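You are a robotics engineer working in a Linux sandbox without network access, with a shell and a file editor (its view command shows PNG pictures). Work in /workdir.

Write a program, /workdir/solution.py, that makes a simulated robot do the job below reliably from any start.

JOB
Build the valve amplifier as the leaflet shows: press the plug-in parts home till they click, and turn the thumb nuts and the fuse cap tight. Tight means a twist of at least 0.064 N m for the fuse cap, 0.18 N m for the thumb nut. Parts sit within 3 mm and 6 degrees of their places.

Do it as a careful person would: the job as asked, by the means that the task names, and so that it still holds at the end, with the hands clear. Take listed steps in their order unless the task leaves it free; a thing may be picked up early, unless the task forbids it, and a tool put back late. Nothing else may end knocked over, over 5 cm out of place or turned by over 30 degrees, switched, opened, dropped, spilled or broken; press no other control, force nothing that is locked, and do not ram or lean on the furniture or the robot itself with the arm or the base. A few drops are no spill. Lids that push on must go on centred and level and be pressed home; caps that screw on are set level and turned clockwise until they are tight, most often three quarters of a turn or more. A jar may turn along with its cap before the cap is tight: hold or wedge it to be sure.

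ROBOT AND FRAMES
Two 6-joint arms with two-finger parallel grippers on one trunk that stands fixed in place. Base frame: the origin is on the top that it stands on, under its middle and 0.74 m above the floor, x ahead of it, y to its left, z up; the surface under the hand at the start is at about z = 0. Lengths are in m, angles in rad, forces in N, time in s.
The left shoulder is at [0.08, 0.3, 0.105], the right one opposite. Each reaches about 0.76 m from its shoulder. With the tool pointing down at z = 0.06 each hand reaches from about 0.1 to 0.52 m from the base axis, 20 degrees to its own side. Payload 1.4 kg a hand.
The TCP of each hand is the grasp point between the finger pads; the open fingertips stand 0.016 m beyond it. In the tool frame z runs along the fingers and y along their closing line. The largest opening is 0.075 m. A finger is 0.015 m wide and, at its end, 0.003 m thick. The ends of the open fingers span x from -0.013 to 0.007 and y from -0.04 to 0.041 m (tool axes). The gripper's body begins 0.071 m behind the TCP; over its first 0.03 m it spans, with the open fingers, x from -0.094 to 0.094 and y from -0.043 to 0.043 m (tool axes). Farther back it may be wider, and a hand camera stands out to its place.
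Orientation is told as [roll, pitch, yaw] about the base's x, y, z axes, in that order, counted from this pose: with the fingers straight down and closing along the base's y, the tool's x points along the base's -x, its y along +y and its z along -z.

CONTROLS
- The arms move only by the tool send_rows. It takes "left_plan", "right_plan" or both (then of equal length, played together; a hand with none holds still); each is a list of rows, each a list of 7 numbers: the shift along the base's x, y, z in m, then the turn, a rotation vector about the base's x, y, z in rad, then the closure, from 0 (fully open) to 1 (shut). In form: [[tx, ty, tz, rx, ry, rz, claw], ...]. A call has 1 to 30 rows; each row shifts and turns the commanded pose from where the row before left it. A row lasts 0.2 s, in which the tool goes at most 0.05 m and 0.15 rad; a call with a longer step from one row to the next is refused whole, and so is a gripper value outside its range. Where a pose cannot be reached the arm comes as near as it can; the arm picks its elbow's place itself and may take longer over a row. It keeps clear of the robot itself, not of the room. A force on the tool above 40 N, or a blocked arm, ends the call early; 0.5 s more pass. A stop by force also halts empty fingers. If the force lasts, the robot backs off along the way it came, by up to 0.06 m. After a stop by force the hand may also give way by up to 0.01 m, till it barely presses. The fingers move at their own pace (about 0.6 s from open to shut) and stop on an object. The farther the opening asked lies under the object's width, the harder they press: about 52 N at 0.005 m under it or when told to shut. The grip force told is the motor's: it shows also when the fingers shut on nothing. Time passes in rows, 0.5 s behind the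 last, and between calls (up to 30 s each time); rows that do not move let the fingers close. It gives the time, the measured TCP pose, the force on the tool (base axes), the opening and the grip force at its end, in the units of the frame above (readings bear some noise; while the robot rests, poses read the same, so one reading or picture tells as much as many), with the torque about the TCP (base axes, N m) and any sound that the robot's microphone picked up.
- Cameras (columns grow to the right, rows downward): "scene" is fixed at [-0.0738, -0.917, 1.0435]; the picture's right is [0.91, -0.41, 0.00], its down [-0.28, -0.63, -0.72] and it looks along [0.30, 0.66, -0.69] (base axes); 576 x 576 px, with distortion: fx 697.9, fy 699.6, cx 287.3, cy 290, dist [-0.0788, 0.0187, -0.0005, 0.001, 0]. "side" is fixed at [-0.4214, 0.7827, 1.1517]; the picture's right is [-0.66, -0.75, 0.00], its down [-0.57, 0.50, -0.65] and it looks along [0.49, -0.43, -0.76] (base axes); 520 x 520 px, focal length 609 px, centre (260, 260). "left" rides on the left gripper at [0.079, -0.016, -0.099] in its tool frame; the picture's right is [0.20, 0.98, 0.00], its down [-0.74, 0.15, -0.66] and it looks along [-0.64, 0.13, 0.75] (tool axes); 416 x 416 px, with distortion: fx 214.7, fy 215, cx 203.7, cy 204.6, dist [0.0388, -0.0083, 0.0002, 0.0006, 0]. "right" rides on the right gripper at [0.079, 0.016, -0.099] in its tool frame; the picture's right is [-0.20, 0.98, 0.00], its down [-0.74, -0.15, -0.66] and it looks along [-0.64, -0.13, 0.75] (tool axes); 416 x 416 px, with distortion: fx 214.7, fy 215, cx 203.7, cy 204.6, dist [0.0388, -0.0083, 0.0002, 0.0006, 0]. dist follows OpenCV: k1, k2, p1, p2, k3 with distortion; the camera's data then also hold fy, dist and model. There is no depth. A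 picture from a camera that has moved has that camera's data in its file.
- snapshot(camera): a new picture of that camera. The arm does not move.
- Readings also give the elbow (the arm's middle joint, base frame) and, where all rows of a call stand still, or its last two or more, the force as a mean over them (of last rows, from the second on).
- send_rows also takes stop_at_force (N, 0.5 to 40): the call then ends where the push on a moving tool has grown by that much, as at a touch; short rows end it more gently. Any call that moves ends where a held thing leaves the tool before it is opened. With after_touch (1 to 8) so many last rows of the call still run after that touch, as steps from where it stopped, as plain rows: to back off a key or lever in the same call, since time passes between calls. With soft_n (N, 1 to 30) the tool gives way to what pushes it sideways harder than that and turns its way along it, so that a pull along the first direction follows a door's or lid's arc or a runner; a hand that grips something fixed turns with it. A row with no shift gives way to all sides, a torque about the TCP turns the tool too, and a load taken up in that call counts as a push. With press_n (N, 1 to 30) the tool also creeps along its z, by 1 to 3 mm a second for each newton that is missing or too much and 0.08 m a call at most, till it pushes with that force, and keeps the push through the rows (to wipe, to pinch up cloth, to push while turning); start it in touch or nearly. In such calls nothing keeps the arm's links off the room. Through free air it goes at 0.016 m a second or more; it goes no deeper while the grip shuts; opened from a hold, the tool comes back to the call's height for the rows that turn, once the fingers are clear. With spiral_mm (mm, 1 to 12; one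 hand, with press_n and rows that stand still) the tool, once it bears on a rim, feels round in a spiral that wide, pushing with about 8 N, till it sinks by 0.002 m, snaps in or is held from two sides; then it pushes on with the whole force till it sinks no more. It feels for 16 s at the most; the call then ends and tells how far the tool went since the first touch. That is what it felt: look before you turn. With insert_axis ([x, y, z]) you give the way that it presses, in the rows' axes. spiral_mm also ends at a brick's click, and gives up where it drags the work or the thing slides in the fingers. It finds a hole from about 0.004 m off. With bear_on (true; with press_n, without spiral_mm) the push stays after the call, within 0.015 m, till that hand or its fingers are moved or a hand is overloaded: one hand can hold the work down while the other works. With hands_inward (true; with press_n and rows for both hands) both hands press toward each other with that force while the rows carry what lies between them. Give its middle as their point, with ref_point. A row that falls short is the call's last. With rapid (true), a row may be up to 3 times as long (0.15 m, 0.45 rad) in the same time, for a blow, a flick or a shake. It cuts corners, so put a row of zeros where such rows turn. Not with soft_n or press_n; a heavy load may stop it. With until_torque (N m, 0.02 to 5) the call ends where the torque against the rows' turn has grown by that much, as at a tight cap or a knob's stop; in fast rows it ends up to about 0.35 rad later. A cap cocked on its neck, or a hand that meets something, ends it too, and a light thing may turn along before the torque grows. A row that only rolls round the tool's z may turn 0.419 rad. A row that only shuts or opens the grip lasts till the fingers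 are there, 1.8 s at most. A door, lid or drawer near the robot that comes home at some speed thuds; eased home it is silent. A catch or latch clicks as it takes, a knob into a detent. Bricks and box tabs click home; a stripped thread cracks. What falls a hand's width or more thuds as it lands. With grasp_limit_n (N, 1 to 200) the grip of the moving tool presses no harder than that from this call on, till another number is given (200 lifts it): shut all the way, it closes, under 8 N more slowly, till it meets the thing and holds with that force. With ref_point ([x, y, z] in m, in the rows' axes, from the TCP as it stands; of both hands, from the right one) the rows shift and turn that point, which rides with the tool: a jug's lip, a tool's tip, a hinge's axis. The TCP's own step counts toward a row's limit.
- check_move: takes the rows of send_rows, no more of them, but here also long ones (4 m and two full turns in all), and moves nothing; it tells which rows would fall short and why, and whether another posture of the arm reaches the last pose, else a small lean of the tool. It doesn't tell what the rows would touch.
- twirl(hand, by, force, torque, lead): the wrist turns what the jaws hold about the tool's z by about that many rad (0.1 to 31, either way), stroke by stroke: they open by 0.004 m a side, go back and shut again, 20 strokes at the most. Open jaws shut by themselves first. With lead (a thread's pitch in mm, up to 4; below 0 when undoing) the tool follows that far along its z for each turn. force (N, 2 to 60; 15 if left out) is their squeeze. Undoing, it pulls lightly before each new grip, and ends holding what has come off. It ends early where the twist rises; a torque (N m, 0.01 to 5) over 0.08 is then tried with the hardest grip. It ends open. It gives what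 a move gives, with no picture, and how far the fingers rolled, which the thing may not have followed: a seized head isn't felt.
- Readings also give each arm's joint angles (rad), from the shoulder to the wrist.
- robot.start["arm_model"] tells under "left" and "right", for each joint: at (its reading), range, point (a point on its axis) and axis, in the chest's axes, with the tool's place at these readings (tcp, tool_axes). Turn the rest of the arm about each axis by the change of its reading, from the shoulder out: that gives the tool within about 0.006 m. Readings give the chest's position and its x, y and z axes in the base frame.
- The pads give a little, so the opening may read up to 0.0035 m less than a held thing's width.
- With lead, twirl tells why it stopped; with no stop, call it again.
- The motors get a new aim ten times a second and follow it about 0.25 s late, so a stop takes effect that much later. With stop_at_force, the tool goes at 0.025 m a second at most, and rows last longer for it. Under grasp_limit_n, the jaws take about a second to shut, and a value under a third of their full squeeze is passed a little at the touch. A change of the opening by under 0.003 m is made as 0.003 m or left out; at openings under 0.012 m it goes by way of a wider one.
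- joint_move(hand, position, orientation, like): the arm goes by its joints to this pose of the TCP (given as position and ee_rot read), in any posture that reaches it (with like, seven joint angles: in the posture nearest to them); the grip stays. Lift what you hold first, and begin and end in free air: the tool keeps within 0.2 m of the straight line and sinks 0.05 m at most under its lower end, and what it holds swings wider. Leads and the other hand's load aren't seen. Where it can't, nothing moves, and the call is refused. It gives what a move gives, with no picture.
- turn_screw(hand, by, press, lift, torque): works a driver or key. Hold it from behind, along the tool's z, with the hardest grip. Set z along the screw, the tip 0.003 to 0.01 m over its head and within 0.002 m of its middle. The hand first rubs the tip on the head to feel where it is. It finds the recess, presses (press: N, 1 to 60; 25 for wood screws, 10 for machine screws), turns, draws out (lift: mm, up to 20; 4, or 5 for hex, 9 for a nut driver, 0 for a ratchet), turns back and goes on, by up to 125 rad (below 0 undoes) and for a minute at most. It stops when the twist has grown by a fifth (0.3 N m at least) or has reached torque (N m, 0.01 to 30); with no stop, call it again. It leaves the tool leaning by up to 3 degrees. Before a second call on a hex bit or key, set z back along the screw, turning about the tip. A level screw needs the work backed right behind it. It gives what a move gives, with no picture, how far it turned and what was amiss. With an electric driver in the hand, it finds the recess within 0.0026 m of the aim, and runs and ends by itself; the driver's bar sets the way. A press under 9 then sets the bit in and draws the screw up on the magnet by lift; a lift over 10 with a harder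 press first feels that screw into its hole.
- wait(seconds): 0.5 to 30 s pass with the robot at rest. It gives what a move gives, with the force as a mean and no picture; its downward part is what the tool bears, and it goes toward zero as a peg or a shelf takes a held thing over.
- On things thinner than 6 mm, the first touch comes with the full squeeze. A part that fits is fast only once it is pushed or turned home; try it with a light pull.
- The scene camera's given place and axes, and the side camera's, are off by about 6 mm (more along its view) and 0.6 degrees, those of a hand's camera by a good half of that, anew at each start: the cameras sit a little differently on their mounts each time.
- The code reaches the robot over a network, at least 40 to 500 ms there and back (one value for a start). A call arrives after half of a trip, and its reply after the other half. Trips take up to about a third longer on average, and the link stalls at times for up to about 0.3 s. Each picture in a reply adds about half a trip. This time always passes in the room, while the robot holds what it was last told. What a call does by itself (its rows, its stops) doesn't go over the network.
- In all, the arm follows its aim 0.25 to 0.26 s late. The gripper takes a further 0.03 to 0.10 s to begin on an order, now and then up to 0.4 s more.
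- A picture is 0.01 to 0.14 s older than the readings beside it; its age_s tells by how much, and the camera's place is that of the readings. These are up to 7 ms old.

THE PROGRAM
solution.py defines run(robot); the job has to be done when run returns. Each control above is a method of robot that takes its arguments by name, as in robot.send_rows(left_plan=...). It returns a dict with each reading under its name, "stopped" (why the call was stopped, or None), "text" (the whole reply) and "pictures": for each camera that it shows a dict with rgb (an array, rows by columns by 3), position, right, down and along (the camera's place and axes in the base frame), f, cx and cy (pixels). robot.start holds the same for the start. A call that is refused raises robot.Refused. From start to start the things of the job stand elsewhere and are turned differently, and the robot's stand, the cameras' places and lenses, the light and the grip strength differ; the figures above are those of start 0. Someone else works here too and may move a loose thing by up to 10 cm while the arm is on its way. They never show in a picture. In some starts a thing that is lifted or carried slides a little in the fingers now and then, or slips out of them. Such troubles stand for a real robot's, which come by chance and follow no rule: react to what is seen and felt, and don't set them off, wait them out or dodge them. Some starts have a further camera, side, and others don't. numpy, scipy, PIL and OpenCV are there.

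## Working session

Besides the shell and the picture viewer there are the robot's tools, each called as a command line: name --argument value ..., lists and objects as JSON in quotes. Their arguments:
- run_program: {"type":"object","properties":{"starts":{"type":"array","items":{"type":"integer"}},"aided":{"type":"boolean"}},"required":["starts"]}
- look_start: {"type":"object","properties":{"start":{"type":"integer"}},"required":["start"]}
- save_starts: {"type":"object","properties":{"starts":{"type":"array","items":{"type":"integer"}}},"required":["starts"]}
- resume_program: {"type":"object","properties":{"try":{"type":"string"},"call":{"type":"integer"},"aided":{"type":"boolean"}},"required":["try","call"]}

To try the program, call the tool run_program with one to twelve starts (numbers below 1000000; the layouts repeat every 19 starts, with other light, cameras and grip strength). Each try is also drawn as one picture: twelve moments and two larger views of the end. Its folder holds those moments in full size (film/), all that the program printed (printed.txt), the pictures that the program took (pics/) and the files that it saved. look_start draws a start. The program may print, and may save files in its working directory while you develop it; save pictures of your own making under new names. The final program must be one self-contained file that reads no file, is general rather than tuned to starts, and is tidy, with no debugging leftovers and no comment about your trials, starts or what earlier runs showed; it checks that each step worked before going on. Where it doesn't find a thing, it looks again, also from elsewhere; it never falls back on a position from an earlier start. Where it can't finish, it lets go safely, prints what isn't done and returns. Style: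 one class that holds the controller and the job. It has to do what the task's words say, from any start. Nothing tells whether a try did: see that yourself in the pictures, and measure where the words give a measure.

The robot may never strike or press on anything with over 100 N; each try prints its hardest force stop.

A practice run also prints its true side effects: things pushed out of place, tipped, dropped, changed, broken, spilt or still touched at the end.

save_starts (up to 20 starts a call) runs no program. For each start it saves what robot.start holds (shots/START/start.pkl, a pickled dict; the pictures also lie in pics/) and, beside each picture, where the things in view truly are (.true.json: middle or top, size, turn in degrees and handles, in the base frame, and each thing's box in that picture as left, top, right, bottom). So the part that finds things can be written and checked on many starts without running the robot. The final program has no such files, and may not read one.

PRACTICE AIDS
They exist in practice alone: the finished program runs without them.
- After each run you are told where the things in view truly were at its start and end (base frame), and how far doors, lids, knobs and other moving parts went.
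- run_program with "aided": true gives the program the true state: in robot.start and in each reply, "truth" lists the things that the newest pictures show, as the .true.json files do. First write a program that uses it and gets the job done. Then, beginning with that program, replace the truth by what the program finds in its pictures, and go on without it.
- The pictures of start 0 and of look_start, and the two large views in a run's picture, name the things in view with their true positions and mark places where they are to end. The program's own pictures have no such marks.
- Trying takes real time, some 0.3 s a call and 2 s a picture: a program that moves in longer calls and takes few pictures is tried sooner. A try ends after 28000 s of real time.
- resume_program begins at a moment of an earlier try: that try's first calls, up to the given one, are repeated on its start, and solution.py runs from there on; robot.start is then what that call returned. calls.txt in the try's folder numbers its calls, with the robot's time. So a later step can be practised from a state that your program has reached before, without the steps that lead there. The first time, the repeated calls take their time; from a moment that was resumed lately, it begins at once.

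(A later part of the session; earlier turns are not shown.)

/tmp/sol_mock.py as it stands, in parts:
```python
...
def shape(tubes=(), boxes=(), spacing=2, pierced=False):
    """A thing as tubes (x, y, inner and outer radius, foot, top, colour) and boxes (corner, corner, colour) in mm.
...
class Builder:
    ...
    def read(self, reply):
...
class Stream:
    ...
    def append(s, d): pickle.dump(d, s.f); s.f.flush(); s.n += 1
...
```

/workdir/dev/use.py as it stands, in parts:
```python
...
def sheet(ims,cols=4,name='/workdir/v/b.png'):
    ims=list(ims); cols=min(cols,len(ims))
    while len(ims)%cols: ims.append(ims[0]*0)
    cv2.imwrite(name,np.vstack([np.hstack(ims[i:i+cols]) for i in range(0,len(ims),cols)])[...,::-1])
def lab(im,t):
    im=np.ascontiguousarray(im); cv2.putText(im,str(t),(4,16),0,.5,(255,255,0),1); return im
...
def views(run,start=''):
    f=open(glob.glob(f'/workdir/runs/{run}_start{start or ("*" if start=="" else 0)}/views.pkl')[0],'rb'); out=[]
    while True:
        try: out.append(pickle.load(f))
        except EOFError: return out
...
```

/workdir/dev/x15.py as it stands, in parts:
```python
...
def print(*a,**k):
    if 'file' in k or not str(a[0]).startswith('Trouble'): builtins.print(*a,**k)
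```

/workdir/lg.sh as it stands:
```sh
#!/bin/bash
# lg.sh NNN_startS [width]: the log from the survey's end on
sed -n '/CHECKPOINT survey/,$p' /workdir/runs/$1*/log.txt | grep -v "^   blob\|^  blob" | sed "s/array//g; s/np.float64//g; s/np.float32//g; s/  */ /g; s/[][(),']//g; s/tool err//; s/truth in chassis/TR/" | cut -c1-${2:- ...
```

run_program --starts '[111,112,113,114,115,116,117,118,119,120,121,122]' --aided true

```text
start 111: the program ran to its end; ended at 2821 s after 1447 calls; force stops 0; side effects: none; picture: runs/034_start111/film.png
truly, at the start (base frame, m): amplifier chassis middle [0.32, -0.07, 0.055], turned -90.0 degrees; ceramic fuse middle [0.32, 0.18, 0.024], turned -90.0 degrees; output transformer middle [0.49, -0.052, 0.021], turned 141.0 degrees; output transformer middle [0.357, -0.348, 0.021], turned -149.0 degrees; valve guard middle [0.299, -0.487, 0.017], turned -2.0 degrees; rectifier valve middle [0.563, 0.187, 0.015], turned 36.0 degrees; fuse cap middle [0.473, -0.336, 0.012], turned -5.0 degrees; input valve middle [0.286, 0.122, 0.011], turned -26.0 degrees; output valve middle [0.506, 0.06, 0.011], turned -174.0 degrees; screening can middle [0.085, 0.066, 0.013], turned 81.0 degrees; capacitor middle [0.547, 0.323, 0.018], turned 151.0 degrees; fluted knob middle [0.46, -0.554, 0.01], turned 18.0 degrees; thumb nut middle [0.436, -0.41, 0.007], turned -96.0 degrees; thumb nut middle [0.529, -0.34, 0.007], turned 152.0 degrees; input valve middle [0.443, 0.329, 0.011], turned 43.0 degrees; output valve middle [0.163, 0.283, 0.011], turned 133.0 degrees
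truly, at the end (base frame, m): amplifier chassis middle [0.32, -0.07, 0.055], turned -90.0 degrees; ceramic fuse middle [0.332, 0.065, 0.068], turned 48.0 degrees; output transformer middle [0.395, 0.048, 0.073], turned 2.0 degrees; output transformer middle [0.395, -0.188, 0.073], turned 114.0 degrees; valve guard middle [0.275, -0.069, 0.09], turned 90.0 degrees; rectifier valve middle [0.332, -0.07, 0.095], turned 143.0 degrees; fuse cap middle [0.332, 0.065, 0.076], turned 52.0 degrees; output valve middle [0.275, -0.158, 0.092], turned 49.0 degrees; screening can middle [0.275, -0.099, 0.084], turned 106.0 degrees; capacitor middle [0.332, -0.008, 0.078], turned -109.0 degrees; fluted knob middle [0.228, -0.012, 0.062], turned -35.0 degrees; thumb nut middle [0.275, -0.215, 0.1], turned -122.0 degrees; thumb nut middle [0.395, 0.048, 0.101], turned 165.0 degrees; input valve middle [0.275, -0.041, 0.08], turned 175.0 degrees; output valve middle [0.275, 0.018, 0.092], turned -166.0 degrees; screening can middle [0.275, -0.041, 0.084], turned 151.0 degrees
Trouble: the right arm fell short.
Trouble: something is in the way of the right hand.
Trouble: the output valve is not where it was.
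fitted 20
wall 3275 cpu 68 calls 1447 pics 217

start 112: the program ran to its end; ended at 2630 s after 1421 calls; force stops 0; side effects: none; picture: runs/034_start112/film.png
truly, at the start (base frame, m): amplifier chassis middle [0.258, 0.012, 0.055], turned 71.0 degrees; output transformer middle [0.478, -0.167, 0.021], turned -94.0 degrees; output transformer middle [0.631, -0.297, 0.021], turned -142.0 degrees; valve guard middle [0.462, -0.42, 0.017], turned 0.0 degrees; rectifier valve middle [0.434, 0.248, 0.015], turned 56.0 degrees; fuse cap middle [0.248, -0.392, 0.012], turned 100.0 degrees; input valve middle [0.208, 0.474, 0.011], turned 82.0 degrees; output valve middle [0.613, 0.435, 0.011], turned -174.0 degrees; screening can middle [0.184, 0.265, 0.013], turned -168.0 degrees; capacitor middle [0.191, 0.399, 0.018], turned 117.0 degrees; fluted knob middle [0.208, -0.237, 0.01], turned 10.0 degrees; thumb nut middle [0.436, -0.235, 0.007], turned 172.0 degrees; thumb nut middle [0.294, -0.229, 0.007], turned -26.0 degrees; input valve middle [0.335, 0.534, 0.011], turned 25.0 degrees; output valve middle [0.384, 0.451, 0.011], turned -89.0 degrees; screening can middle [0.47, 0.45, 0.013], turned -151.0 degrees
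truly, at the end (base frame, m): amplifier chassis middle [0.258, 0.012, 0.055], turned 71.0 degrees; output transformer middle [0.149, -0.075, 0.073], turned -148.0 degrees; output transformer middle [0.225, 0.148, 0.073], turned 6.0 degrees; valve guard middle [0.301, -0.002, 0.09], turned 71.0 degrees; rectifier valve middle [0.247, 0.016, 0.095], turned 158.0 degrees; fuse cap middle [0.203, -0.112, 0.076], turned 151.0 degrees; input valve middle [0.291, -0.03, 0.08], turned -66.0 degrees; output valve middle [0.272, -0.086, 0.092], turned -53.0 degrees; screening can middle [0.31, 0.025, 0.084], turned 143.0 degrees; capacitor middle [0.267, 0.075, 0.078], turned 151.0 degrees; fluted knob middle [0.326, -0.073, 0.062], turned -159.0 degrees; thumb nut middle [0.348, 0.135, 0.1], turned 119.0 degrees; thumb nut middle [0.254, -0.14, 0.1], turned -50.0 degrees; input valve middle [0.31, 0.025, 0.08], turned -63.0 degrees; output valve middle [0.329, 0.081, 0.092], turned -63.0 degrees; screening can middle [0.291, -0.03, 0.084], turned 137.0 degrees
Trouble: the right arm was stopped: stopped in row 6 (right hand): the held thing left the tool; the commanded pose is now the measured one.
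fitted 20
wall 3212 cpu 67 calls 1421 pics 205

start 113: the program ran to its end; ended at 3540 s after 1754 calls; force stops 0; side effects: none; picture: runs/034_start113/film.png
truly, at the start (base frame, m): amplifier chassis middle [0.311, 0.03, 0.055], turned -89.0 degrees; ceramic fuse middle [0.32, 0.28, 0.024], turned -90.0 degrees; output transformer middle [0.273, -0.291, 0.021], turned 126.0 degrees; output transformer middle [0.576, -0.305, 0.021], turned 153.0 degrees; valve guard middle [0.342, -0.403, 0.017], turned 0.0 degrees; rectifier valve middle [0.519, 0.06, 0.015], turned 89.0 degrees; fuse cap middle [0.453, -0.174, 0.012], turned -170.0 degrees; input valve middle [0.243, 0.27, 0.011], turned -17.0 degrees; output valve middle [0.438, 0.511, 0.011], turned 16.0 degrees; screening can middle [0.143, 0.479, 0.013], turned -168.0 degrees; capacitor middle [0.157, 0.338, 0.018], turned 138.0 degrees; fluted knob middle [0.306, -0.497, 0.01], turned 60.0 degrees; thumb nut middle [0.489, -0.248, 0.007], turned 38.0 degrees; thumb nut middle [0.409, -0.19, 0.007], turned -79.0 degrees; input valve middle [0.225, 0.409, 0.011], turned 121.0 degrees; output valve middle [0.317, 0.533, 0.011], turned 134.0 degrees
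truly, at the end (base frame, m): amplifier chassis middle [0.311, 0.03, 0.055], turned -89.0 degrees; output transformer middle [0.388, -0.087, 0.073], turned 158.0 degrees; output transformer middle [0.384, 0.149, 0.073], turned -20.0 degrees; valve guard middle [0.266, 0.029, 0.091], turned 91.0 degrees; rectifier valve middle [0.323, 0.03, 0.095], turned -122.0 degrees; fuse cap middle [0.321, 0.165, 0.076], turned 0.0 degrees; input valve middle [0.266, 0.0, 0.08], turned 168.0 degrees; output valve middle [0.267, -0.059, 0.092], turned 50.0 degrees; screening can middle [0.266, 0.0, 0.084], turned 138.0 degrees; capacitor middle [0.322, 0.092, 0.078], turned -89.0 degrees; fluted knob middle [0.306, -0.497, 0.01], turned 60.0 degrees; thumb nut middle [0.388, -0.087, 0.101], turned 51.0 degrees; thumb nut middle [0.268, -0.116, 0.1], turned -77.0 degrees; input valve middle [0.265, 0.058, 0.08], turned 174.0 degrees; output valve middle [0.265, 0.117, 0.092], turned -179.0 degrees; screening can middle [0.265, 0.058, 0.084], turned -91.0 degrees
Trouble: something is in the way of the left hand.
Trouble: the nut does not get into a fitting grasp.
Trouble: the nut does not get into a fitting grasp.
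Trouble: the nut does not get into a fitting grasp.
Trouble: the nut does not get into a fitting grasp.
Trouble: the nut does not get into a fitting grasp.
Trouble: the nut does not get into a fitting grasp.
Trouble: the nut does not get into a fitting grasp.
Trouble: the nut does not get into a fitting grasp.
Trouble: the nut does not get into a fitting grasp.
Trouble: the nut does not get into a fitting grasp.
Not done: nut 4, knob 1, knob 2
fitted 17
wall 3648 cpu 140 calls 1754 pics 336

start 114: the program ran to its end; ended at 2732 s after 1493 calls; force stops 0; side effects: none; picture: runs/034_start114/film.png
truly, at the start (base frame, m): amplifier chassis middle [0.29, 0.108, 0.055], turned -7.0 degrees; ceramic fuse middle [0.319, 0.387, 0.024], turned -88.0 degrees; output transformer middle [0.466, -0.401, 0.021], turned -89.0 degrees; output transformer middle [0.32, -0.152, 0.021], turned 16.0 degrees; valve guard middle [0.356, -0.312, 0.017], turned -1.0 degrees; rectifier valve middle [0.339, 0.598, 0.015], turned -174.0 degrees; fuse cap middle [0.161, -0.104, 0.012], turned 77.0 degrees; input valve middle [0.26, 0.288, 0.011], turned 60.0 degrees; output valve middle [0.204, 0.366, 0.011], turned -134.0 degrees; screening can middle [0.115, 0.566, 0.013], turned 10.0 degrees; capacitor middle [0.455, 0.614, 0.018], turned -12.0 degrees; fluted knob middle [0.366, -0.062, 0.01], turned -146.0 degrees; thumb nut middle [0.39, -0.207, 0.007], turned 49.0 degrees; thumb nut middle [0.428, -0.078, 0.007], turned -24.0 degrees; input valve middle [0.451, 0.335, 0.011], turned -170.0 degrees; output valve middle [0.554, 0.529, 0.011], turned 10.0 degrees
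truly, at the end (base frame, m): amplifier chassis middle [0.29, 0.108, 0.055], turned -7.0 degrees; output transformer middle [0.182, 0.198, 0.073], turned 136.0 degrees; output transformer middle [0.417, 0.168, 0.073], turned 53.0 degrees; valve guard middle [0.284, 0.064, 0.091], turned 173.0 degrees; rectifier valve middle [0.292, 0.12, 0.095], turned -89.0 degrees; fuse cap middle [0.158, 0.137, 0.076], turned -13.0 degrees; input valve middle [0.255, 0.067, 0.08], turned 71.0 degrees; output valve middle [0.372, 0.052, 0.092], turned -69.0 degrees; screening can middle [0.313, 0.06, 0.084], turned -108.0 degrees; capacitor middle [0.23, 0.128, 0.078], turned 109.0 degrees; fluted knob middle [0.221, 0.024, 0.062], turned 166.0 degrees; thumb nut middle [0.428, 0.045, 0.1], turned 32.0 degrees; thumb nut middle [0.14, 0.082, 0.1], turned 22.0 degrees; input valve middle [0.313, 0.06, 0.08], turned 50.0 degrees; output valve middle [0.197, 0.075, 0.092], turned 44.0 degrees; screening can middle [0.255, 0.067, 0.084], turned -50.0 degrees
fitted 20
wall 3392 cpu 72 calls 1493 pics 203

start 115: the program ran to its end; ended at 2627 s after 1450 calls; force stops 0; side effects: none; picture: runs/034_start115/film.png
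truly, at the start (base frame, m): amplifier chassis middle [0.304, 0.105, 0.055], turned 5.0 degrees; ceramic fuse middle [0.303, 0.382, 0.024], turned -89.0 degrees; output transformer middle [0.488, -0.224, 0.021], turned -65.0 degrees; output transformer middle [0.198, -0.152, 0.021], turned 166.0 degrees; valve guard middle [0.36, -0.31, 0.017], turned 0.0 degrees; rectifier valve middle [0.164, 0.421, 0.015], turned -116.0 degrees; fuse cap middle [0.388, -0.078, 0.012], turned -172.0 degrees; input valve middle [0.1, 0.562, 0.011], turned -154.0 degrees; output valve middle [0.47, 0.439, 0.011], turned -130.0 degrees; screening can middle [0.208, 0.54, 0.013], turned 61.0 degrees; capacitor middle [0.319, 0.609, 0.018], turned 111.0 degrees; fluted knob middle [0.512, -0.009, 0.01], turned 175.0 degrees; thumb nut middle [0.437, -0.145, 0.007], turned -154.0 degrees; thumb nut middle [0.452, -0.072, 0.007], turned -138.0 degrees; input valve middle [0.064, 0.445, 0.011], turned -69.0 degrees; output valve middle [0.229, 0.294, 0.011], turned 9.0 degrees
truly, at the end (base frame, m): amplifier chassis middle [0.304, 0.105, 0.055], turned 5.0 degrees; output transformer middle [0.18, 0.17, 0.073], turned 99.0 degrees; valve guard middle [0.307, 0.06, 0.09], turned 5.0 degrees; rectifier valve middle [0.303, 0.117, 0.095], turned 31.0 degrees; fuse cap middle [0.168, 0.106, 0.076], turned -93.0 degrees; input valve middle [0.279, 0.058, 0.08], turned 180.0 degrees; output valve middle [0.22, 0.053, 0.092], turned -175.0 degrees; screening can middle [0.279, 0.058, 0.084], turned 150.0 degrees; capacitor middle [0.241, 0.112, 0.078], turned -89.0 degrees; fluted knob middle [0.254, 0.009, 0.062], turned -155.0 degrees; thumb nut middle [0.163, 0.048, 0.1], turned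 -76.0 degrees; thumb nut middle [0.18, 0.17, 0.101], turned -119.0 degrees; input valve middle [0.337, 0.063, 0.08], turned 55.0 degrees; output valve middle [0.395, 0.068, 0.092], turned -69.0 degrees; screening can middle [0.337, 0.063, 0.084], turned 31.0 degrees; capacitor middle [0.365, 0.123, 0.078], turned -24.0 degrees
fitted 20
wall 3265 cpu 61 calls 1450 pics 199

start 116: the program ran to its end; ended at 3298 s after 1666 calls; force stops 1, the hardest at 41 N; side effects: none; picture: runs/034_start116/film.png
truly, at the start (base frame, m): amplifier chassis middle [0.29, 0.162, 0.055], turned -94.0 degrees; ceramic fuse middle [0.32, 0.38, 0.024], turned -90.0 degrees; output transformer middle [0.495, -0.015, 0.021], turned 68.0 degrees; output transformer middle [0.453, -0.222, 0.021], turned -156.0 degrees; valve guard middle [0.331, -0.339, 0.017], turned 5.0 degrees; rectifier valve middle [0.191, 0.574, 0.015], turned -101.0 degrees; fuse cap middle [0.201, -0.165, 0.012], turned -54.0 degrees; input valve middle [0.235, 0.484, 0.011], turned -172.0 degrees; output valve middle [0.52, 0.429, 0.011], turned 162.0 degrees; screening can middle [0.384, 0.633, 0.013], turned 170.0 degrees; capacitor middle [0.286, 0.586, 0.018], turned -96.0 degrees; fluted knob middle [0.15, -0.067, 0.01], turned -16.0 degrees; thumb nut middle [0.131, -0.018, 0.007], turned -22.0 degrees; thumb nut middle [0.141, -0.175, 0.007], turned -22.0 degrees; input valve middle [0.465, 0.205, 0.011], turned 15.0 degrees; output valve middle [0.588, 0.532, 0.011], turned -66.0 degrees
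truly, at the end (base frame, m): amplifier chassis middle [0.289, 0.162, 0.055], turned -94.0 degrees; output transformer middle [0.373, 0.275, 0.073], turned 90.0 degrees; output transformer middle [0.357, 0.039, 0.073], turned 13.0 degrees; valve guard middle [0.245, 0.165, 0.091], turned -94.0 degrees; rectifier valve middle [0.301, 0.161, 0.095], turned -110.0 degrees; fuse cap middle [0.31, 0.296, 0.076], turned 4.0 degrees; input valve middle [0.243, 0.136, 0.08], turned -169.0 degrees; output valve middle [0.239, 0.077, 0.092], turned 68.0 degrees; screening can middle [0.243, 0.136, 0.084], turned -82.0 degrees; capacitor middle [0.297, 0.099, 0.078], turned 30.0 degrees; fluted knob middle [0.194, 0.11, 0.062], turned -177.0 degrees; thumb nut middle [0.357, 0.039, 0.101], turned -113.0 degrees; input valve middle [0.246, 0.193, 0.08], turned -112.0 degrees; output valve middle [0.25, 0.252, 0.092], turned -33.0 degrees; screening can middle [0.246, 0.193, 0.084], turned 50.0 degrees; capacitor middle [0.305, 0.223, 0.078], turned -44.0 degrees
Trouble: the input valve does not go into its place.
fitted 20
wall 4085 cpu 79 calls 1666 pics 228

start 117: the program ran to its end; ended at 2689 s after 1488 calls; force stops 1, the hardest at 40 N; side effects: none; picture: runs/034_start117/film.png
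truly, at the start (base frame, m): amplifier chassis middle [0.32, 0.13, 0.055], turned -90.0 degrees; ceramic fuse middle [0.32, 0.38, 0.024], turned -90.0 degrees; output transformer middle [0.491, 0.035, 0.021], turned -49.0 degrees; output transformer middle [0.47, -0.142, 0.021], turned 35.0 degrees; valve guard middle [0.325, -0.316, 0.017], turned -3.0 degrees; rectifier valve middle [0.523, 0.443, 0.015], turned -117.0 degrees; fuse cap middle [0.129, -0.122, 0.012], turned 62.0 degrees; input valve middle [0.187, 0.402, 0.011], turned -147.0 degrees; output valve middle [0.613, 0.517, 0.011], turned 26.0 degrees; screening can middle [0.17, 0.209, 0.013], turned -102.0 degrees; capacitor middle [0.503, 0.318, 0.018], turned -151.0 degrees; fluted knob middle [0.473, 0.126, 0.01], turned 165.0 degrees; thumb nut middle [0.379, -0.114, 0.007], turned -104.0 degrees; thumb nut middle [0.464, -0.41, 0.007], turned -21.0 degrees; input valve middle [0.417, 0.326, 0.011], turned 122.0 degrees; output valve middle [0.248, 0.53, 0.011], turned 64.0 degrees
truly, at the end (base frame, m): amplifier chassis middle [0.32, 0.13, 0.055], turned -90.0 degrees; output transformer middle [0.395, 0.013, 0.073], turned -78.0 degrees; output transformer middle [0.396, 0.248, 0.073], turned 86.0 degrees; valve guard middle [0.274, 0.131, 0.09], turned 90.0 degrees; rectifier valve middle [0.332, 0.13, 0.095], turned -105.0 degrees; fuse cap middle [0.332, 0.265, 0.076], turned -126.0 degrees; input valve middle [0.275, 0.101, 0.08], turned -128.0 degrees; output valve middle [0.275, 0.218, 0.092], turned 110.0 degrees; screening can middle [0.275, 0.159, 0.084], turned -130.0 degrees; capacitor middle [0.332, 0.192, 0.078], turned 167.0 degrees; fluted knob middle [0.228, 0.188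, 0.062], turned -32.0 degrees; thumb nut middle [0.395, 0.248, 0.101], turned 155.0 degrees; thumb nut middle [0.275, -0.015, 0.1], turned 48.0 degrees; input valve middle [0.275, 0.159, 0.08], turned 110.0 degrees; output valve middle [0.275, 0.042, 0.092], turned 56.0 degrees; screening can middle [0.275, 0.101, 0.084], turned -102.0 degrees
fitted 20
wall 3328 cpu 71 calls 1488 pics 208

start 118: the program ran to its end; ended at 4657 s after 2443 calls; force stops 0; side effects: none; picture: runs/034_start118/film.png
truly, at the start (base frame, m): amplifier chassis middle [0.32, 0.23, 0.055], turned -90.0 degrees; output transformer middle [0.312, -0.102, 0.021], turned -147.0 degrees; output transformer middle [0.526, -0.104, 0.021], turned -49.0 degrees; valve guard middle [0.297, -0.209, 0.017], turned -2.0 degrees; rectifier valve middle [0.495, 0.344, 0.015], turned 78.0 degrees; fuse cap middle [0.187, -0.276, 0.012], turned -5.0 degrees; input valve middle [0.208, 0.549, 0.011], turned -102.0 degrees; output valve middle [0.131, 0.452, 0.011], turned 80.0 degrees; screening can middle [0.22, 0.465, 0.013], turned -123.0 degrees; capacitor middle [0.547, 0.575, 0.018], turned -4.0 degrees; fluted knob middle [0.395, -0.101, 0.01], turned 27.0 degrees; thumb nut middle [0.103, -0.141, 0.007], turned -170.0 degrees; thumb nut middle [0.458, -0.017, 0.007], turned -127.0 degrees; input valve middle [0.162, 0.267, 0.011], turned -46.0 degrees; output valve middle [0.137, 0.382, 0.011], turned 50.0 degrees; screening can middle [0.156, 0.641, 0.013], turned -177.0 degrees
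truly, at the end (base frame, m): amplifier chassis middle [0.32, 0.23, 0.055], turned -90.0 degrees; output transformer middle [0.394, 0.112, 0.073], turned -129.0 degrees; output transformer middle [0.396, 0.348, 0.073], turned -46.0 degrees; valve guard middle [0.275, 0.231, 0.09], turned -90.0 degrees; rectifier valve middle [0.332, 0.23, 0.095], turned -88.0 degrees; fuse cap middle [0.332, 0.365, 0.076], turned -107.0 degrees; input valve middle [0.275, 0.259, 0.08], turned -140.0 degrees; output valve middle [0.275, 0.142, 0.092], turned 143.0 degrees; screening can middle [0.275, 0.259, 0.084], turned -122.0 degrees; capacitor middle [0.332, 0.168, 0.078], turned -128.0 degrees; fluted knob middle [0.228, 0.288, 0.062], turned 57.0 degrees; thumb nut middle [0.395, 0.348, 0.101], turned -138.0 degrees; thumb nut middle [0.275, 0.375, 0.1], turned -83.0 degrees; input valve middle [0.275, 0.201, 0.08], turned 125.0 degrees; output valve middle [0.275, 0.318, 0.092], turned 160.0 degrees; screening can middle [0.275, 0.201, 0.084], turned -127.0 degrees
Trouble: the right arm was stopped: stopped in row 6 (right hand): the held thing left the tool; the commanded pose is now the measured one.
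Trouble: no guard is to be seen.
Trouble: no guard is to be seen.
Trouble: no guard is to be seen.
Trouble: the left hand missed the guard.
fitted 20
wall 4719 cpu 323 calls 2443 pics 622

start 119: the program ran to its end; ended at 3098 s after 1573 calls; force stops 0; side effects: none; picture: runs/034_start119/film.png
truly, at the start (base frame, m): amplifier chassis middle [0.328, -0.287, 0.055], turned -91.0 degrees; output transformer middle [0.435, -0.553, 0.021], turned 167.0 degrees; output transformer middle [0.588, -0.588, 0.021], turned 84.0 degrees; valve guard middle [0.363, -0.699, 0.017], turned -4.0 degrees; rectifier valve middle [0.191, 0.167, 0.015], turned -71.0 degrees; fuse cap middle [0.397, -0.486, 0.012], turned -144.0 degrees; input valve middle [0.183, 0.008, 0.011], turned -96.0 degrees; output valve middle [0.072, -0.125, 0.011], turned 143.0 degrees; screening can middle [0.469, 0.077, 0.013], turned -70.0 degrees; capacitor middle [0.568, 0.089, 0.018], turned -55.0 degrees; fluted knob middle [0.512, -0.442, 0.01], turned -170.0 degrees; thumb nut middle [0.37, -0.599, 0.007], turned -7.0 degrees; thumb nut middle [0.121, -0.48, 0.007], turned 160.0 degrees; input valve middle [0.223, 0.056, 0.011], turned -96.0 degrees; output valve middle [0.489, -0.269, 0.011], turned 2.0 degrees; screening can middle [0.48, 0.183, 0.013], turned 101.0 degrees
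truly, at the end (base frame, m): amplifier chassis middle [0.328, -0.287, 0.055], turned -91.0 degrees; output transformer middle [0.401, -0.406, 0.073], turned -172.0 degrees; output transformer middle [0.406, -0.171, 0.073], turned -162.0 degrees; valve guard middle [0.284, -0.285, 0.09], turned 89.0 degrees; rectifier valve middle [0.34, -0.287, 0.095], turned 116.0 degrees; fuse cap middle [0.343, -0.152, 0.076], turned 58.0 degrees; input valve middle [0.283, -0.315, 0.08], turned -41.0 degrees; output valve middle [0.285, -0.198, 0.092], turned 21.0 degrees; screening can middle [0.284, -0.257, 0.084], turned 123.0 degrees; capacitor middle [0.342, -0.225, 0.078], turned 151.0 degrees; fluted knob middle [0.235, -0.343, 0.062], turned -44.0 degrees; thumb nut middle [0.406, -0.17, 0.101], turned 53.0 degrees; thumb nut middle [0.401, -0.406, 0.101], turned -163.0 degrees; input valve middle [0.284, -0.257, 0.08], turned 40.0 degrees; output valve middle [0.281, -0.374, 0.092], turned 163.0 degrees; screening can middle [0.283, -0.315, 0.084], turned -76.0 degrees
Trouble: something is in the way of the left hand.
Trouble: the capacitor is not where it was.
Trouble: the capacitor is not where it was.
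fitted 20
wall 3592 cpu 96 calls 1573 pics 252

start 120: the program ran to its end; ended at 2859 s after 1475 calls; force stops 0; side effects: none; picture: runs/034_start120/film.png
truly, at the start (base frame, m): amplifier chassis middle [0.32, -0.17, 0.055], turned -90.0 degrees; output transformer middle [0.412, -0.41, 0.021], turned -72.0 degrees; output transformer middle [0.603, -0.467, 0.021], turned -4.0 degrees; valve guard middle [0.406, -0.603, 0.017], turned -7.0 degrees; rectifier valve middle [0.543, 0.209, 0.015], turned 98.0 degrees; fuse cap middle [0.102, -0.445, 0.012], turned 92.0 degrees; input valve middle [0.491, -0.04, 0.011], turned 75.0 degrees; output valve middle [0.41, 0.032, 0.011], turned -41.0 degrees; screening can middle [0.469, 0.155, 0.013], turned -177.0 degrees; capacitor middle [0.287, 0.287, 0.018], turned 158.0 degrees; fluted knob middle [0.143, -0.399, 0.01], turned -134.0 degrees; thumb nut middle [0.517, -0.229, 0.007], turned -9.0 degrees; thumb nut middle [0.205, -0.626, 0.007], turned -10.0 degrees; input valve middle [0.113, -0.056, 0.011], turned -100.0 degrees; output valve middle [0.181, 0.086, 0.011], turned -107.0 degrees; screening can middle [0.504, 0.056, 0.013], turned -99.0 degrees
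truly, at the end (base frame, m): amplifier chassis middle [0.32, -0.17, 0.055], turned -90.0 degrees; output transformer middle [0.395, -0.288, 0.073], turned 34.0 degrees; output transformer middle [0.395, -0.053, 0.073], turned 35.0 degrees; valve guard middle [0.275, -0.169, 0.09], turned 90.0 degrees; rectifier valve middle [0.332, -0.17, 0.095], turned 119.0 degrees; fuse cap middle [0.332, -0.035, 0.076], turned 14.0 degrees; input valve middle [0.275, -0.141, 0.08], turned 47.0 degrees; output valve middle [0.275, -0.082, 0.092], turned 42.0 degrees; screening can middle [0.275, -0.141, 0.084], turned 78.0 degrees; capacitor middle [0.332, -0.232, 0.078], turned 45.0 degrees; fluted knob middle [0.228, -0.228, 0.062], turned -4.0 degrees; thumb nut middle [0.395, -0.052, 0.101], turned -51.0 degrees; thumb nut middle [0.395, -0.288, 0.101], turned 100.0 degrees; input valve middle [0.275, -0.199, 0.08], turned 28.0 degrees; output valve middle [0.275, -0.258, 0.092], turned 11.0 degrees; screening can middle [0.275, -0.199, 0.084], turned 106.0 degrees
Trouble: the left arm was stopped: stopped in row 17 (left hand): the held thing left the tool; the commanded pose is now the measured one.
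fitted 20
wall 3576 cpu 70 calls 1475 pics 210

start 121: the program ran to its end; ended at 2440 s after 1364 calls; force stops 0; side effects: none; picture: runs/034_start121/film.png
truly, at the start (base frame, m): amplifier chassis middle [0.299, -0.259, 0.055], turned -93.0 degrees; output transformer middle [0.136, -0.602, 0.021], turned -179.0 degrees; output transformer middle [0.489, -0.608, 0.021], turned 8.0 degrees; valve guard middle [0.342, -0.699, 0.017], turned 4.0 degrees; rectifier valve middle [0.259, -0.024, 0.015], turned -116.0 degrees; fuse cap middle [0.3, -0.494, 0.012], turned -34.0 degrees; input valve middle [0.207, 0.173, 0.011], turned 5.0 degrees; output valve middle [0.438, -0.011, 0.011], turned -2.0 degrees; screening can middle [0.489, 0.093, 0.013], turned -27.0 degrees; capacitor middle [0.348, 0.229, 0.018], turned 93.0 degrees; fluted knob middle [0.111, -0.468, 0.01], turned -7.0 degrees; thumb nut middle [0.532, -0.427, 0.007], turned 146.0 degrees; thumb nut middle [0.478, -0.436, 0.007], turned -81.0 degrees; input valve middle [0.478, -0.204, 0.011], turned -104.0 degrees; output valve middle [0.59, 0.099, 0.011], turned -28.0 degrees; screening can middle [0.496, 0.183, 0.013], turned 30.0 degrees
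truly, at the end (base frame, m): amplifier chassis middle [0.299, -0.259, 0.055], turned -93.0 degrees; output transformer middle [0.369, -0.381, 0.073], turned 69.0 degrees; output transformer middle [0.38, -0.144, 0.073], turned 62.0 degrees; valve guard middle [0.254, -0.258, 0.09], turned 88.0 degrees; rectifier valve middle [0.311, -0.26, 0.095], turned 75.0 degrees; fuse cap middle [0.317, -0.125, 0.076], turned 90.0 degrees; input valve middle [0.253, -0.286, 0.08], turned -42.0 degrees; output valve middle [0.25, -0.345, 0.092], turned -10.0 degrees; screening can middle [0.253, -0.286, 0.084], turned 108.0 degrees; capacitor middle [0.308, -0.322, 0.078], turned 34.0 degrees; fluted knob middle [0.204, -0.313, 0.062], turned 44.0 degrees; thumb nut middle [0.38, -0.145, 0.101], turned -158.0 degrees; thumb nut middle [0.368, -0.381, 0.101], turned -60.0 degrees; input valve middle [0.255, -0.228, 0.08], turned -100.0 degrees; output valve middle [0.258, -0.169, 0.092], turned 12.0 degrees; screening can middle [0.255, -0.228, 0.084], turned 123.0 degrees
Trouble: the nut has slid in the right hand.
fitted 20
wall 2983 cpu 62 calls 1364 pics 198

start 122: the program ran to its end; ended at 1408 s after 759 calls; force stops 0; side effects: none; picture: runs/034_start122/film.png
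truly, at the start (base frame, m): amplifier chassis middle [0.333, 0.228, 0.055], turned -85.0 degrees; ceramic fuse middle [0.336, 0.464, 0.024], turned -92.0 degrees; output transformer middle [0.481, -0.009, 0.021], turned -79.0 degrees; output transformer middle [0.42, -0.315, 0.021], turned 134.0 degrees; valve guard middle [0.283, -0.212, 0.017], turned 9.0 degrees; rectifier valve middle [0.166, 0.303, 0.015], turned 89.0 degrees; fuse cap middle [0.327, 0.011, 0.012], turned 108.0 degrees; input valve middle [0.47, 0.584, 0.011], turned -168.0 degrees; output valve middle [0.137, 0.533, 0.011], turned -139.0 degrees; screening can middle [0.518, 0.47, 0.013], turned -20.0 degrees; capacitor middle [0.258, 0.718, 0.018], turned -74.0 degrees; fluted knob middle [0.154, 0.036, 0.01], turned -64.0 degrees; thumb nut middle [0.35, -0.111, 0.007], turned 47.0 degrees; thumb nut middle [0.084, -0.012, 0.007], turned 44.0 degrees; input valve middle [0.176, 0.639, 0.011], turned -110.0 degrees; output valve middle [0.655, 0.5, 0.011], turned 166.0 degrees
truly, at the end (base frame, m): amplifier chassis middle [0.333, 0.228, 0.055], turned -85.0 degrees; output transformer middle [0.418, 0.117, 0.073], turned -65.0 degrees; output transformer middle [0.399, 0.352, 0.073], turned 127.0 degrees; valve guard middle [0.283, -0.212, 0.017], turned 9.0 degrees; rectifier valve middle [0.345, 0.229, 0.095], turned -94.0 degrees; fuse cap middle [0.335, 0.364, 0.076], turned 175.0 degrees; input valve middle [0.47, 0.584, 0.011], turned -168.0 degrees; output valve middle [0.137, 0.533, 0.011], turned -139.0 degrees; screening can middle [0.518, 0.47, 0.013], turned -20.0 degrees; capacitor middle [0.35, 0.168, 0.078], turned 162.0 degrees; fluted knob middle [0.154, 0.036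, 0.01], turned -64.0 degrees; thumb nut middle [0.35, -0.111, 0.007], turned 47.0 degrees; thumb nut middle [0.084, -0.012, 0.007], turned 44.0 degrees; input valve middle [0.176, 0.639, 0.011], turned -110.0 degrees; output valve middle [0.655, 0.5, 0.011], turned 166.0 degrees; screening can middle [0.224, 0.533, 0.013], turned -68.0 degrees
Trouble: something is in the way of the right hand.
Trouble: the left arm was stopped: stopped in row 9 (left hand): the held thing left the tool; the commanded pose is now the measured one.
Trouble: 'float' object has no attribute 'astype'.
Trouble: 'float' object has no attribute 'astype'.
Trouble: 'float' object has no attribute 'astype'.
Trouble: 'float' object has no attribute 'astype'.
Trouble: 'float' object has no attribute 'astype'.
Trouble: 'float' object has no attribute 'astype'.
Trouble: 'float' object has no attribute 'astype'.
Trouble: 'float' object has no attribute 'astype'.
Trouble: 'float' object has no attribute 'astype'.
Not done: capacitor 2, input valve 1, input valve 2, output valve 1, output valve 2, can 1, can 2, guard 1, nut 3, nut 4, knob 1, knob 2
fitted 8
wall 1530 cpu 46 calls 759 pics 117
```

```bash
cd /workdir; cp -r src /tmp/src_034; ./lg.sh 034_start122 220 | tail -n 45; echo; ./lg.sh 034_start113 200 | sed -n '/===== nut 3/,$p' | head -n 90
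```

```text
 relay capacitor left 0.2
 locate capacitor 0.86 1.0
 pick fit capacitor -0. -0. -0.3 -0.2 0.6 -0.3 0.70 121
 in hand capacitor  0. 0.8 0.1 -0.2 -0. -0.9 0.86 57
 spot capacitor 0.8 7 0
 route capacitor right 0.7
 locate capacitor 0.86 1.0
 pick fit capacitor -0. -0. 0.5 -0.5 0.3 -0.3 0.43 200
 in hand capacitor -0. 0.6 0.4 0.2 -0.2 0.3 0.38 157
 in hand capacitor -0. -0.1 -0.2 0.7 -0. -0.2 0.56 157
 spare capacitor 0.04
 in hand capacitor  0.2 1.4 -0. -2.3 0.1 0.1 0.57 132
 bring capacitor 0.9
 sight left -0.2 -0. 0.1 -0.4 -0.8 -0.8 0.70 295
 in hand capacitor  0.1 0.1 0. -1.4 -0.2 -0.5 0.41 132
 sight left -0.1 0.2 0. -0. -0.2 -0.6 0.69 301
 in hand capacitor -0.2 2. 0. -0.2 -0.3 -1.4 0.34 131
set down n 717 mid  0.6 -3. 86.9 TR None F  2.7 -4.6 13.7 M -8. 18. 8. w 34.0 
2.0N -0.3 2.0 -0.32.0N -5.4 2.6 0.23.2N 3.5 -0.2 -1.21.7N -1.5 -0.0 -3.6lower n 725 mid -1.7 0.9 78.  TR None F  2.6 -2.3 11.8 M -11. 5. -3. w 34.0 
felt True n 725 mid -1.7 0.9 78.  TR None F  2.6 -2.3 11.8 M -11. 5. -3. w 34.0 
press 12 n 726 mid -1. 1.1 78.  TR None F -3.4 2.2 8.3 M  9. -16. 2. w 34.0 
press 18 n 727 mid -0.4 0.2 76.4 TR None F  3.5 -2.5 18.3 M  22. -11. 1. w 34.0 heard: snap
 61.3 11.7 78.  0 162.0 0.052 0.104
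===== capacitor 1 t 1355.7
CHECKPOINT capacitor1 call 731
 fits capacitor {left: 0 0.5 right: 0 inf}
 route capacitor None inf
 ends capacitor 1.1064729222705962
 route capacitor None inf
 relay capacitor left 0.0
 locate capacitor 1.43 1.0
 pick fit capacitor  0. 0. -0.3 0.3 -0.1 -0.4 0.53 200
 in hand capacitor -0. 0.8 -0.1 -0.7 -0.2 -0.1 0.49 147
 spot capacitor 0.9 12 0
 TEXT n 746 send_rows heard: thud stopped in row 9 left hand: the held thing left the tool; the commanded pose is now the measured one
TROUBLE n 746 the left arm was stopped: stopped in row 9 left hand: the held thing left the tool; the commanded pose is now the measured one do_step do_step fetch relay set_down travel
TROUBLE n 749 float object has no attribute astype recover search look_round take_stock votes
TROUBLE n 750 float object has no attribute astype recover search look_round take_stock votes
TROUBLE n 751 float object has no attribute astype recover search look_round take_stock votes
TROUBLE n 752 float object has no attribute astype recover search look_round take_stock votes
TROUBLE n 753 float object has no attribute astype recover search look_round take_stock votes
TROUBLE n 754 float object has no attribute astype recover search look_round take_stock votes
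TROUBLE n 755 float object has no attribute astype recover search look_round take_stock votes
TROUBLE n 756 float object has no attribute astype recover search look_round take_stock votes
TROUBLE n 757 float object has no attribute astype recover search look_round take_stock votes

===== nut 3 t 2463.0
CHECKPOINT nut3 call 1342
 fits nut {left: 0 0.6 right: 6 4.3}
 route nut left 1.6
 locate nut 3.49 0.26
 pick fit nut  0. -0. 0. -0.2 -1.5 -0.  0.95 37
 other way up nut 1 -1
 route nut None inf
 relay nut right 0.0
 locate nut 3.22 1.0
 pick fit nut -0. 0. 0. -0.6 1. 0.2 0.48 96
 other way up nut -1 1
 route nut left 1.6
 locate nut 3.23 0.42
 pick fit nut  0. 0. 0. -0.3 -0.6 0.  0.91 44
 other way up nut 1 -1
 route nut None inf
 relay nut right 0.0
 locate nut 3.17 1.0
 pick fit nut -0. 0. -0. -0.8 0.5 0.2 0.39 94
 other way up nut -1 1
 route nut left 1.6
 locate nut 3.26 0.47
 pick fit nut  0. 0. 0. -0.2 -1.1 -0.  0.81 59
 other way up nut 1 -1
 route nut None inf
 relay nut right 0.0
 locate nut 3.21 1.0
 pick fit nut -0. 0. 0. -0.9 0.9 0.2 0.43 94
 other way up nut -1 1
 route nut left 1.6
 locate nut 3.32 0.39
 pick fit nut  0. 0. 0. -0.1 -1.1 -0.  0.97 40
 other way up nut 1 -1
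 route nut None inf
 relay nut right 0.0
 locate nut 3.23 1.0
 pick fit nut -0. 0. 0. -0.3 0.8 0.1 0.44 95
 other way up nut -1 1
 route nut left 1.6
 locate nut 3.16 0.51
 pick fit nut  0. 0. 0. -0.3 -0.7 0.  0.83 63
 other way up nut 1 -1
 route nut None inf
 relay nut right 0.0
 locate nut 3.22 1.0
 pick fit nut -0. 0. 0. -0.4 0.9 0.1 0.43 95
 other way up nut -1 1
TROUBLE n 1372 the nut does not get into a fitting grasp do_step do_step fetch
===== nut 3 t 2576.2
 fits nut {left: 0 0.6 right: 6 4.3}
 route nut left 1.6
 locate nut 3.4 0.32
 pick fit nut  0. 0. 0. -0.2 -2. 0.  0.95 43
 other way up nut 1 -1
 route nut None inf
 relay nut right 0.0
 locate nut 3.19 1.0
 pick fit nut -0. 0. -0. -0.8 1. 0.2 0.46 95
 other way up nut -1 1
 route nut left 1.6
 locate nut 3.26 0.51
 pick fit nut  0. -0. 0. 0. -1.6 -0.  0.90 60
 other way up nut 1 -1
 route nut None inf
 relay nut right 0.0
 locate nut 3.21 1.0
 pick fit nut -0. 0. 0. -0.4 1. 0.1 0.45 96
 other way up nut -1 1
 route nut left 1.6
 locate nut 3.31 0.38
 pick fit nut  0. 0. 0. -0.4 -1.1 -0.  0.95 44
 other way up nut 1 -1
 route nut None inf
 relay nut right 0.0
 locate nut 3.21 1.0
 pick fit nut -0. -0. -0. -1. 1.1 0.2 0.40 94
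 other way up nut -1 1
 route nut left 1.6
 locate nut 3.24 0.49
 pick fit nut  0. 0. 0. -0.2 -0.9 -0.  0.88 59
 other way up nut 1 -1
 route nut None inf
 relay nut right 0.0
 locate nut 3.23 1.0
 pick fit nut -0. -0. -0. -0.8 0.9 0.1 0.47 94
 other way up nut -1 1
 route nut left 1.6
 locate nut 3.19 0.45
 pick fit nut  0. 0. 0. -0. -0.4 -0.  0.86 50
```

```bash
cd /workdir; cat dev/use.py; cat dev/n11.py; tail -n 18 runs/034_start122/calls_log.txt | cut -c1-200; ls runs/034_start122 runs/034_start122/film
```

```text
import sys,time,pickle,json,glob
exec(''.join(open(f).read() for f in sorted(glob.glob('/workdir/src/*.py'))))
np.set_printoptions(precision=1, suppress=True, linewidth=200)
def mm(T): return (np.asarray(T)[:3, 3] * 1e3).round(1)
def tw(T): d = to_twist(T); return np.r_[d[:3] / DEG, d[3:] * 1e3].round(1)
def dev(run): return pickle.load(open(glob.glob(f'/workdir/runs/{run}*/dev.pkl')[0],'rb'))
def view_of(d):
    n=len(d['rgb']); return Record(camera=d['camera'],image=cv2.GaussianBlur(d['rgb'].astype(np.float32),(0,0),.6),lens=Record(**d['lens']),T=d['T'],mask=np.unpackbits(d['mask']).reshape(n,n))
def things_of(d): return [thing(k,T) for k,T in d['things']]
def sheet(ims,cols=4,name='/workdir/v/b.png'):
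    ims=list(ims); cols=min(cols,len(ims))
    while len(ims)%cols: ims.append(ims[0]*0)
    cv2.imwrite(name,np.vstack([np.hstack(ims[i:i+cols]) for i in range(0,len(ims),cols)])[...,::-1])
def lab(im,t):
    im=np.ascontiguousarray(im); cv2.putText(im,str(t),(4,16),0,.5,(255,255,0),1); return im
def crop(d,at,half=50,size=400,things=(),gam=.8,text=None):
    """zoom on a world point, with the things' edges"""
    v=view_of(d); c=project(v.lens,apply(inverse(v.T),at)) if len(at)==3 else np.array(at,float); k=size/2/half
    M=np.array([[k,0,size/2-k*c[0]],[0,k,size/2-k*c[1]]]); im=cv2.warpAffine((255*(d['rgb']/255.)**gam).astype(np.uint8),M,(size,size),flags=cv2.INTER_CUBIC)
    for t in things:
        e=expected_edges(v,t,[o for o in things if o is not t])
        if e:
            for p in e.pixels@M[:,:2].T+M[:,2]: cv2.circle(im,(int(round(p[0])),int(round(p[1]))),1,(0,255,0),-1)
    return lab(im,text if text is not None else f"{d['n']} {d['tag']}")

def views(run,start=''):
    f=open(glob.glob(f'/workdir/runs/{run}_start{start or ("*" if start=="" else 0)}/views.pkl')[0],'rb'); out=[]
    while True:
        try: out.append(pickle.load(f))
        except EOFError: return out
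_v0=view_of
def view_of(d):
    v=_v0(d); v.mask[int(.69*len(v.mask)):]*=d['camera'] not in HANDS; v.mat=d['mat'] if 'mat' in d else mat_tint(v.image,v.mask,MAT); v.rgb=d['rgb']; return v
exec(open('/workdir/dev/xlib.py').read().split('def truth_of')[0]); 
def truth_parts(ch,start):
    b=Record(chassis=ch); P=truth_things(b,start%19)
    for t in P:
        if abs(t.T[2,2])<.5:
            c=centre(t); ax=t.T[:3,2]
            if 'valve' in t.kind: ax=-t.T[:3,1]
            if t.kind=='capacitor': ax=-ax
            t.T=along(ax,c,Z)@shift(*-t.shape.middle)
    return P
exec(open('/workdir/dev/use.py').read())
run,st,at,half=sys.argv[1],int(sys.argv[2]),np.array(eval(sys.argv[3]))*MM,float(sys.argv[4])*MM
ns=eval(sys.argv[5]); cnt=int(sys.argv[6]) if len(sys.argv)>6 else 8
V=[d for d in views(run,st) if ns[0]<=d['n']<=ns[1]]; ims=[]
for d in V:
    v=view_of(d)
    if seen_at(v,at[None])[1][0]:
        z=apply(inverse(v.T),at)[2]
        if z<.33: ims.append(crop(d,at,half*215/z,250,text='%d z%.0f'%(d['n'],z*1e3)))
print(len(ims)); sheet([ims[int(k)] for k in np.unique(np.linspace(0,len(ims)-1,cnt).round())])
742 t=1380.3 send_rows {'left_plan': 2} None []
743 t=1381.8 send_rows {'left_plan': 1, 'grasp_limit_n': 200} None []
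744 t=1383.2 send_rows {'left_plan': 4} None []
745 t=None snapshot {'camera': 'left'} None 
746 t=1386.4 send_rows {'left_plan': 18} stopped in row 9 (left hand): the held thing left the tool; the commanded pose is now the measured one ['heard: thud', 'stopped in row 9 (left hand): the held 
747 t=1388.0 wait {'seconds': 1} None []
748 t=1389.0 send_rows {'left_plan': 1} None []
749 t=1390.2 send_rows {'left_plan': 3} None []
750 t=1391.8 wait {'seconds': 1} None []
751 t=1393.4 wait {'seconds': 1} None []
752 t=1395.0 wait {'seconds': 1} None []
753 t=1396.7 wait {'seconds': 1} None []
754 t=1398.3 wait {'seconds': 1} None []
755 t=1399.9 wait {'seconds': 1} None []
756 t=1401.5 wait {'seconds': 1} None []
757 t=1403.2 wait {'seconds': 1} None []
758 t=1404.8 wait {'seconds': 1} None []
759 t=1407.6 send_rows {'left_plan': 11} None []
runs/034_start122:
calls.txt
calls_log.txt
dev.pkl
film
film.png
log.txt
pics
printed.txt
solution.py
state_capacitor0.pkl
state_capacitor1.pkl
state_fuse0.pkl
state_fusecap0.pkl
state_nut0.pkl
state_nut1.pkl
state_rectifier0.pkl
state_survey.pkl
state_transformer0.pkl
state_transformer1.pkl
views.pkl

runs/034_start122/film:
00_0s.png
01_40s.png
02_98s.png
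03_148s.png
04_230s.png
05_319s.png
06_489s.png
07_683s.png
08_848s.png
09_997s.png
10_1227s.png
11_1408s.png
```

View /workdir/runs/034_start122/film.png

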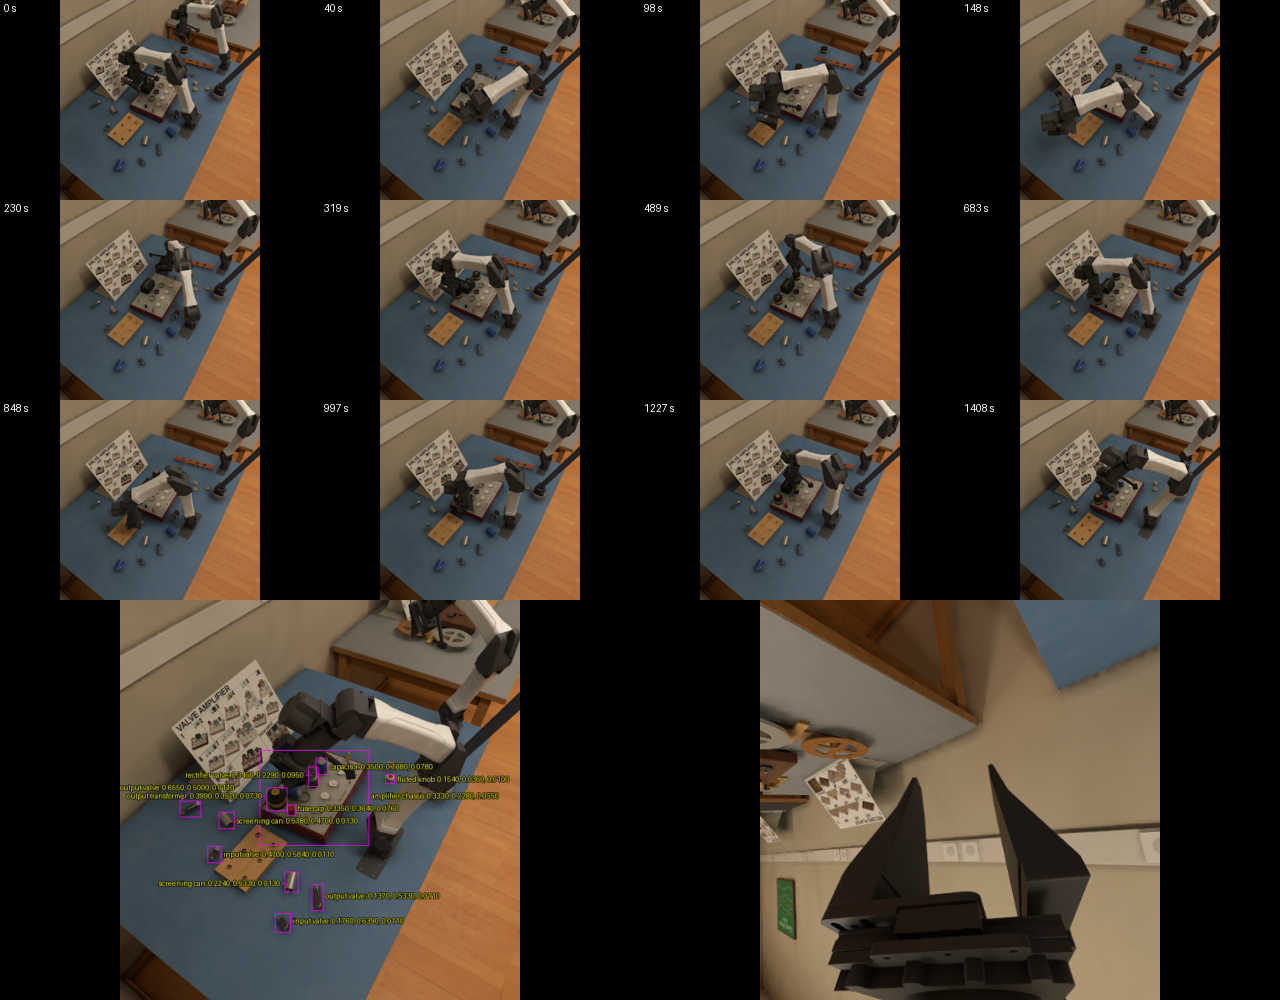

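```bash
cd /workdir; python3 - <<'E'
import cv2
im=cv2.imread('runs/034_start122/film/11_1408s.png'); print(im.shape)
h=im.shape[0]; cv2.imwrite('v/a.png',cv2.resize(im,None,fx=2,fy=2,interpolation=cv2.INTER_CUBIC))
E
python3 - <<'E'
exec(open('/workdir/dev/use.py').read())
V=views('034',113)
D=[d for d in V if 1342<d['n']<1356]
ims=[]
for d in D[:4]:
    ims.append(lab(cv2.resize(d['rgb'],(500,500)),'%d %s'%(d['n'],d['camera'])))
sheet(ims,2)
E
```

```text
(400, 640, 3)
```

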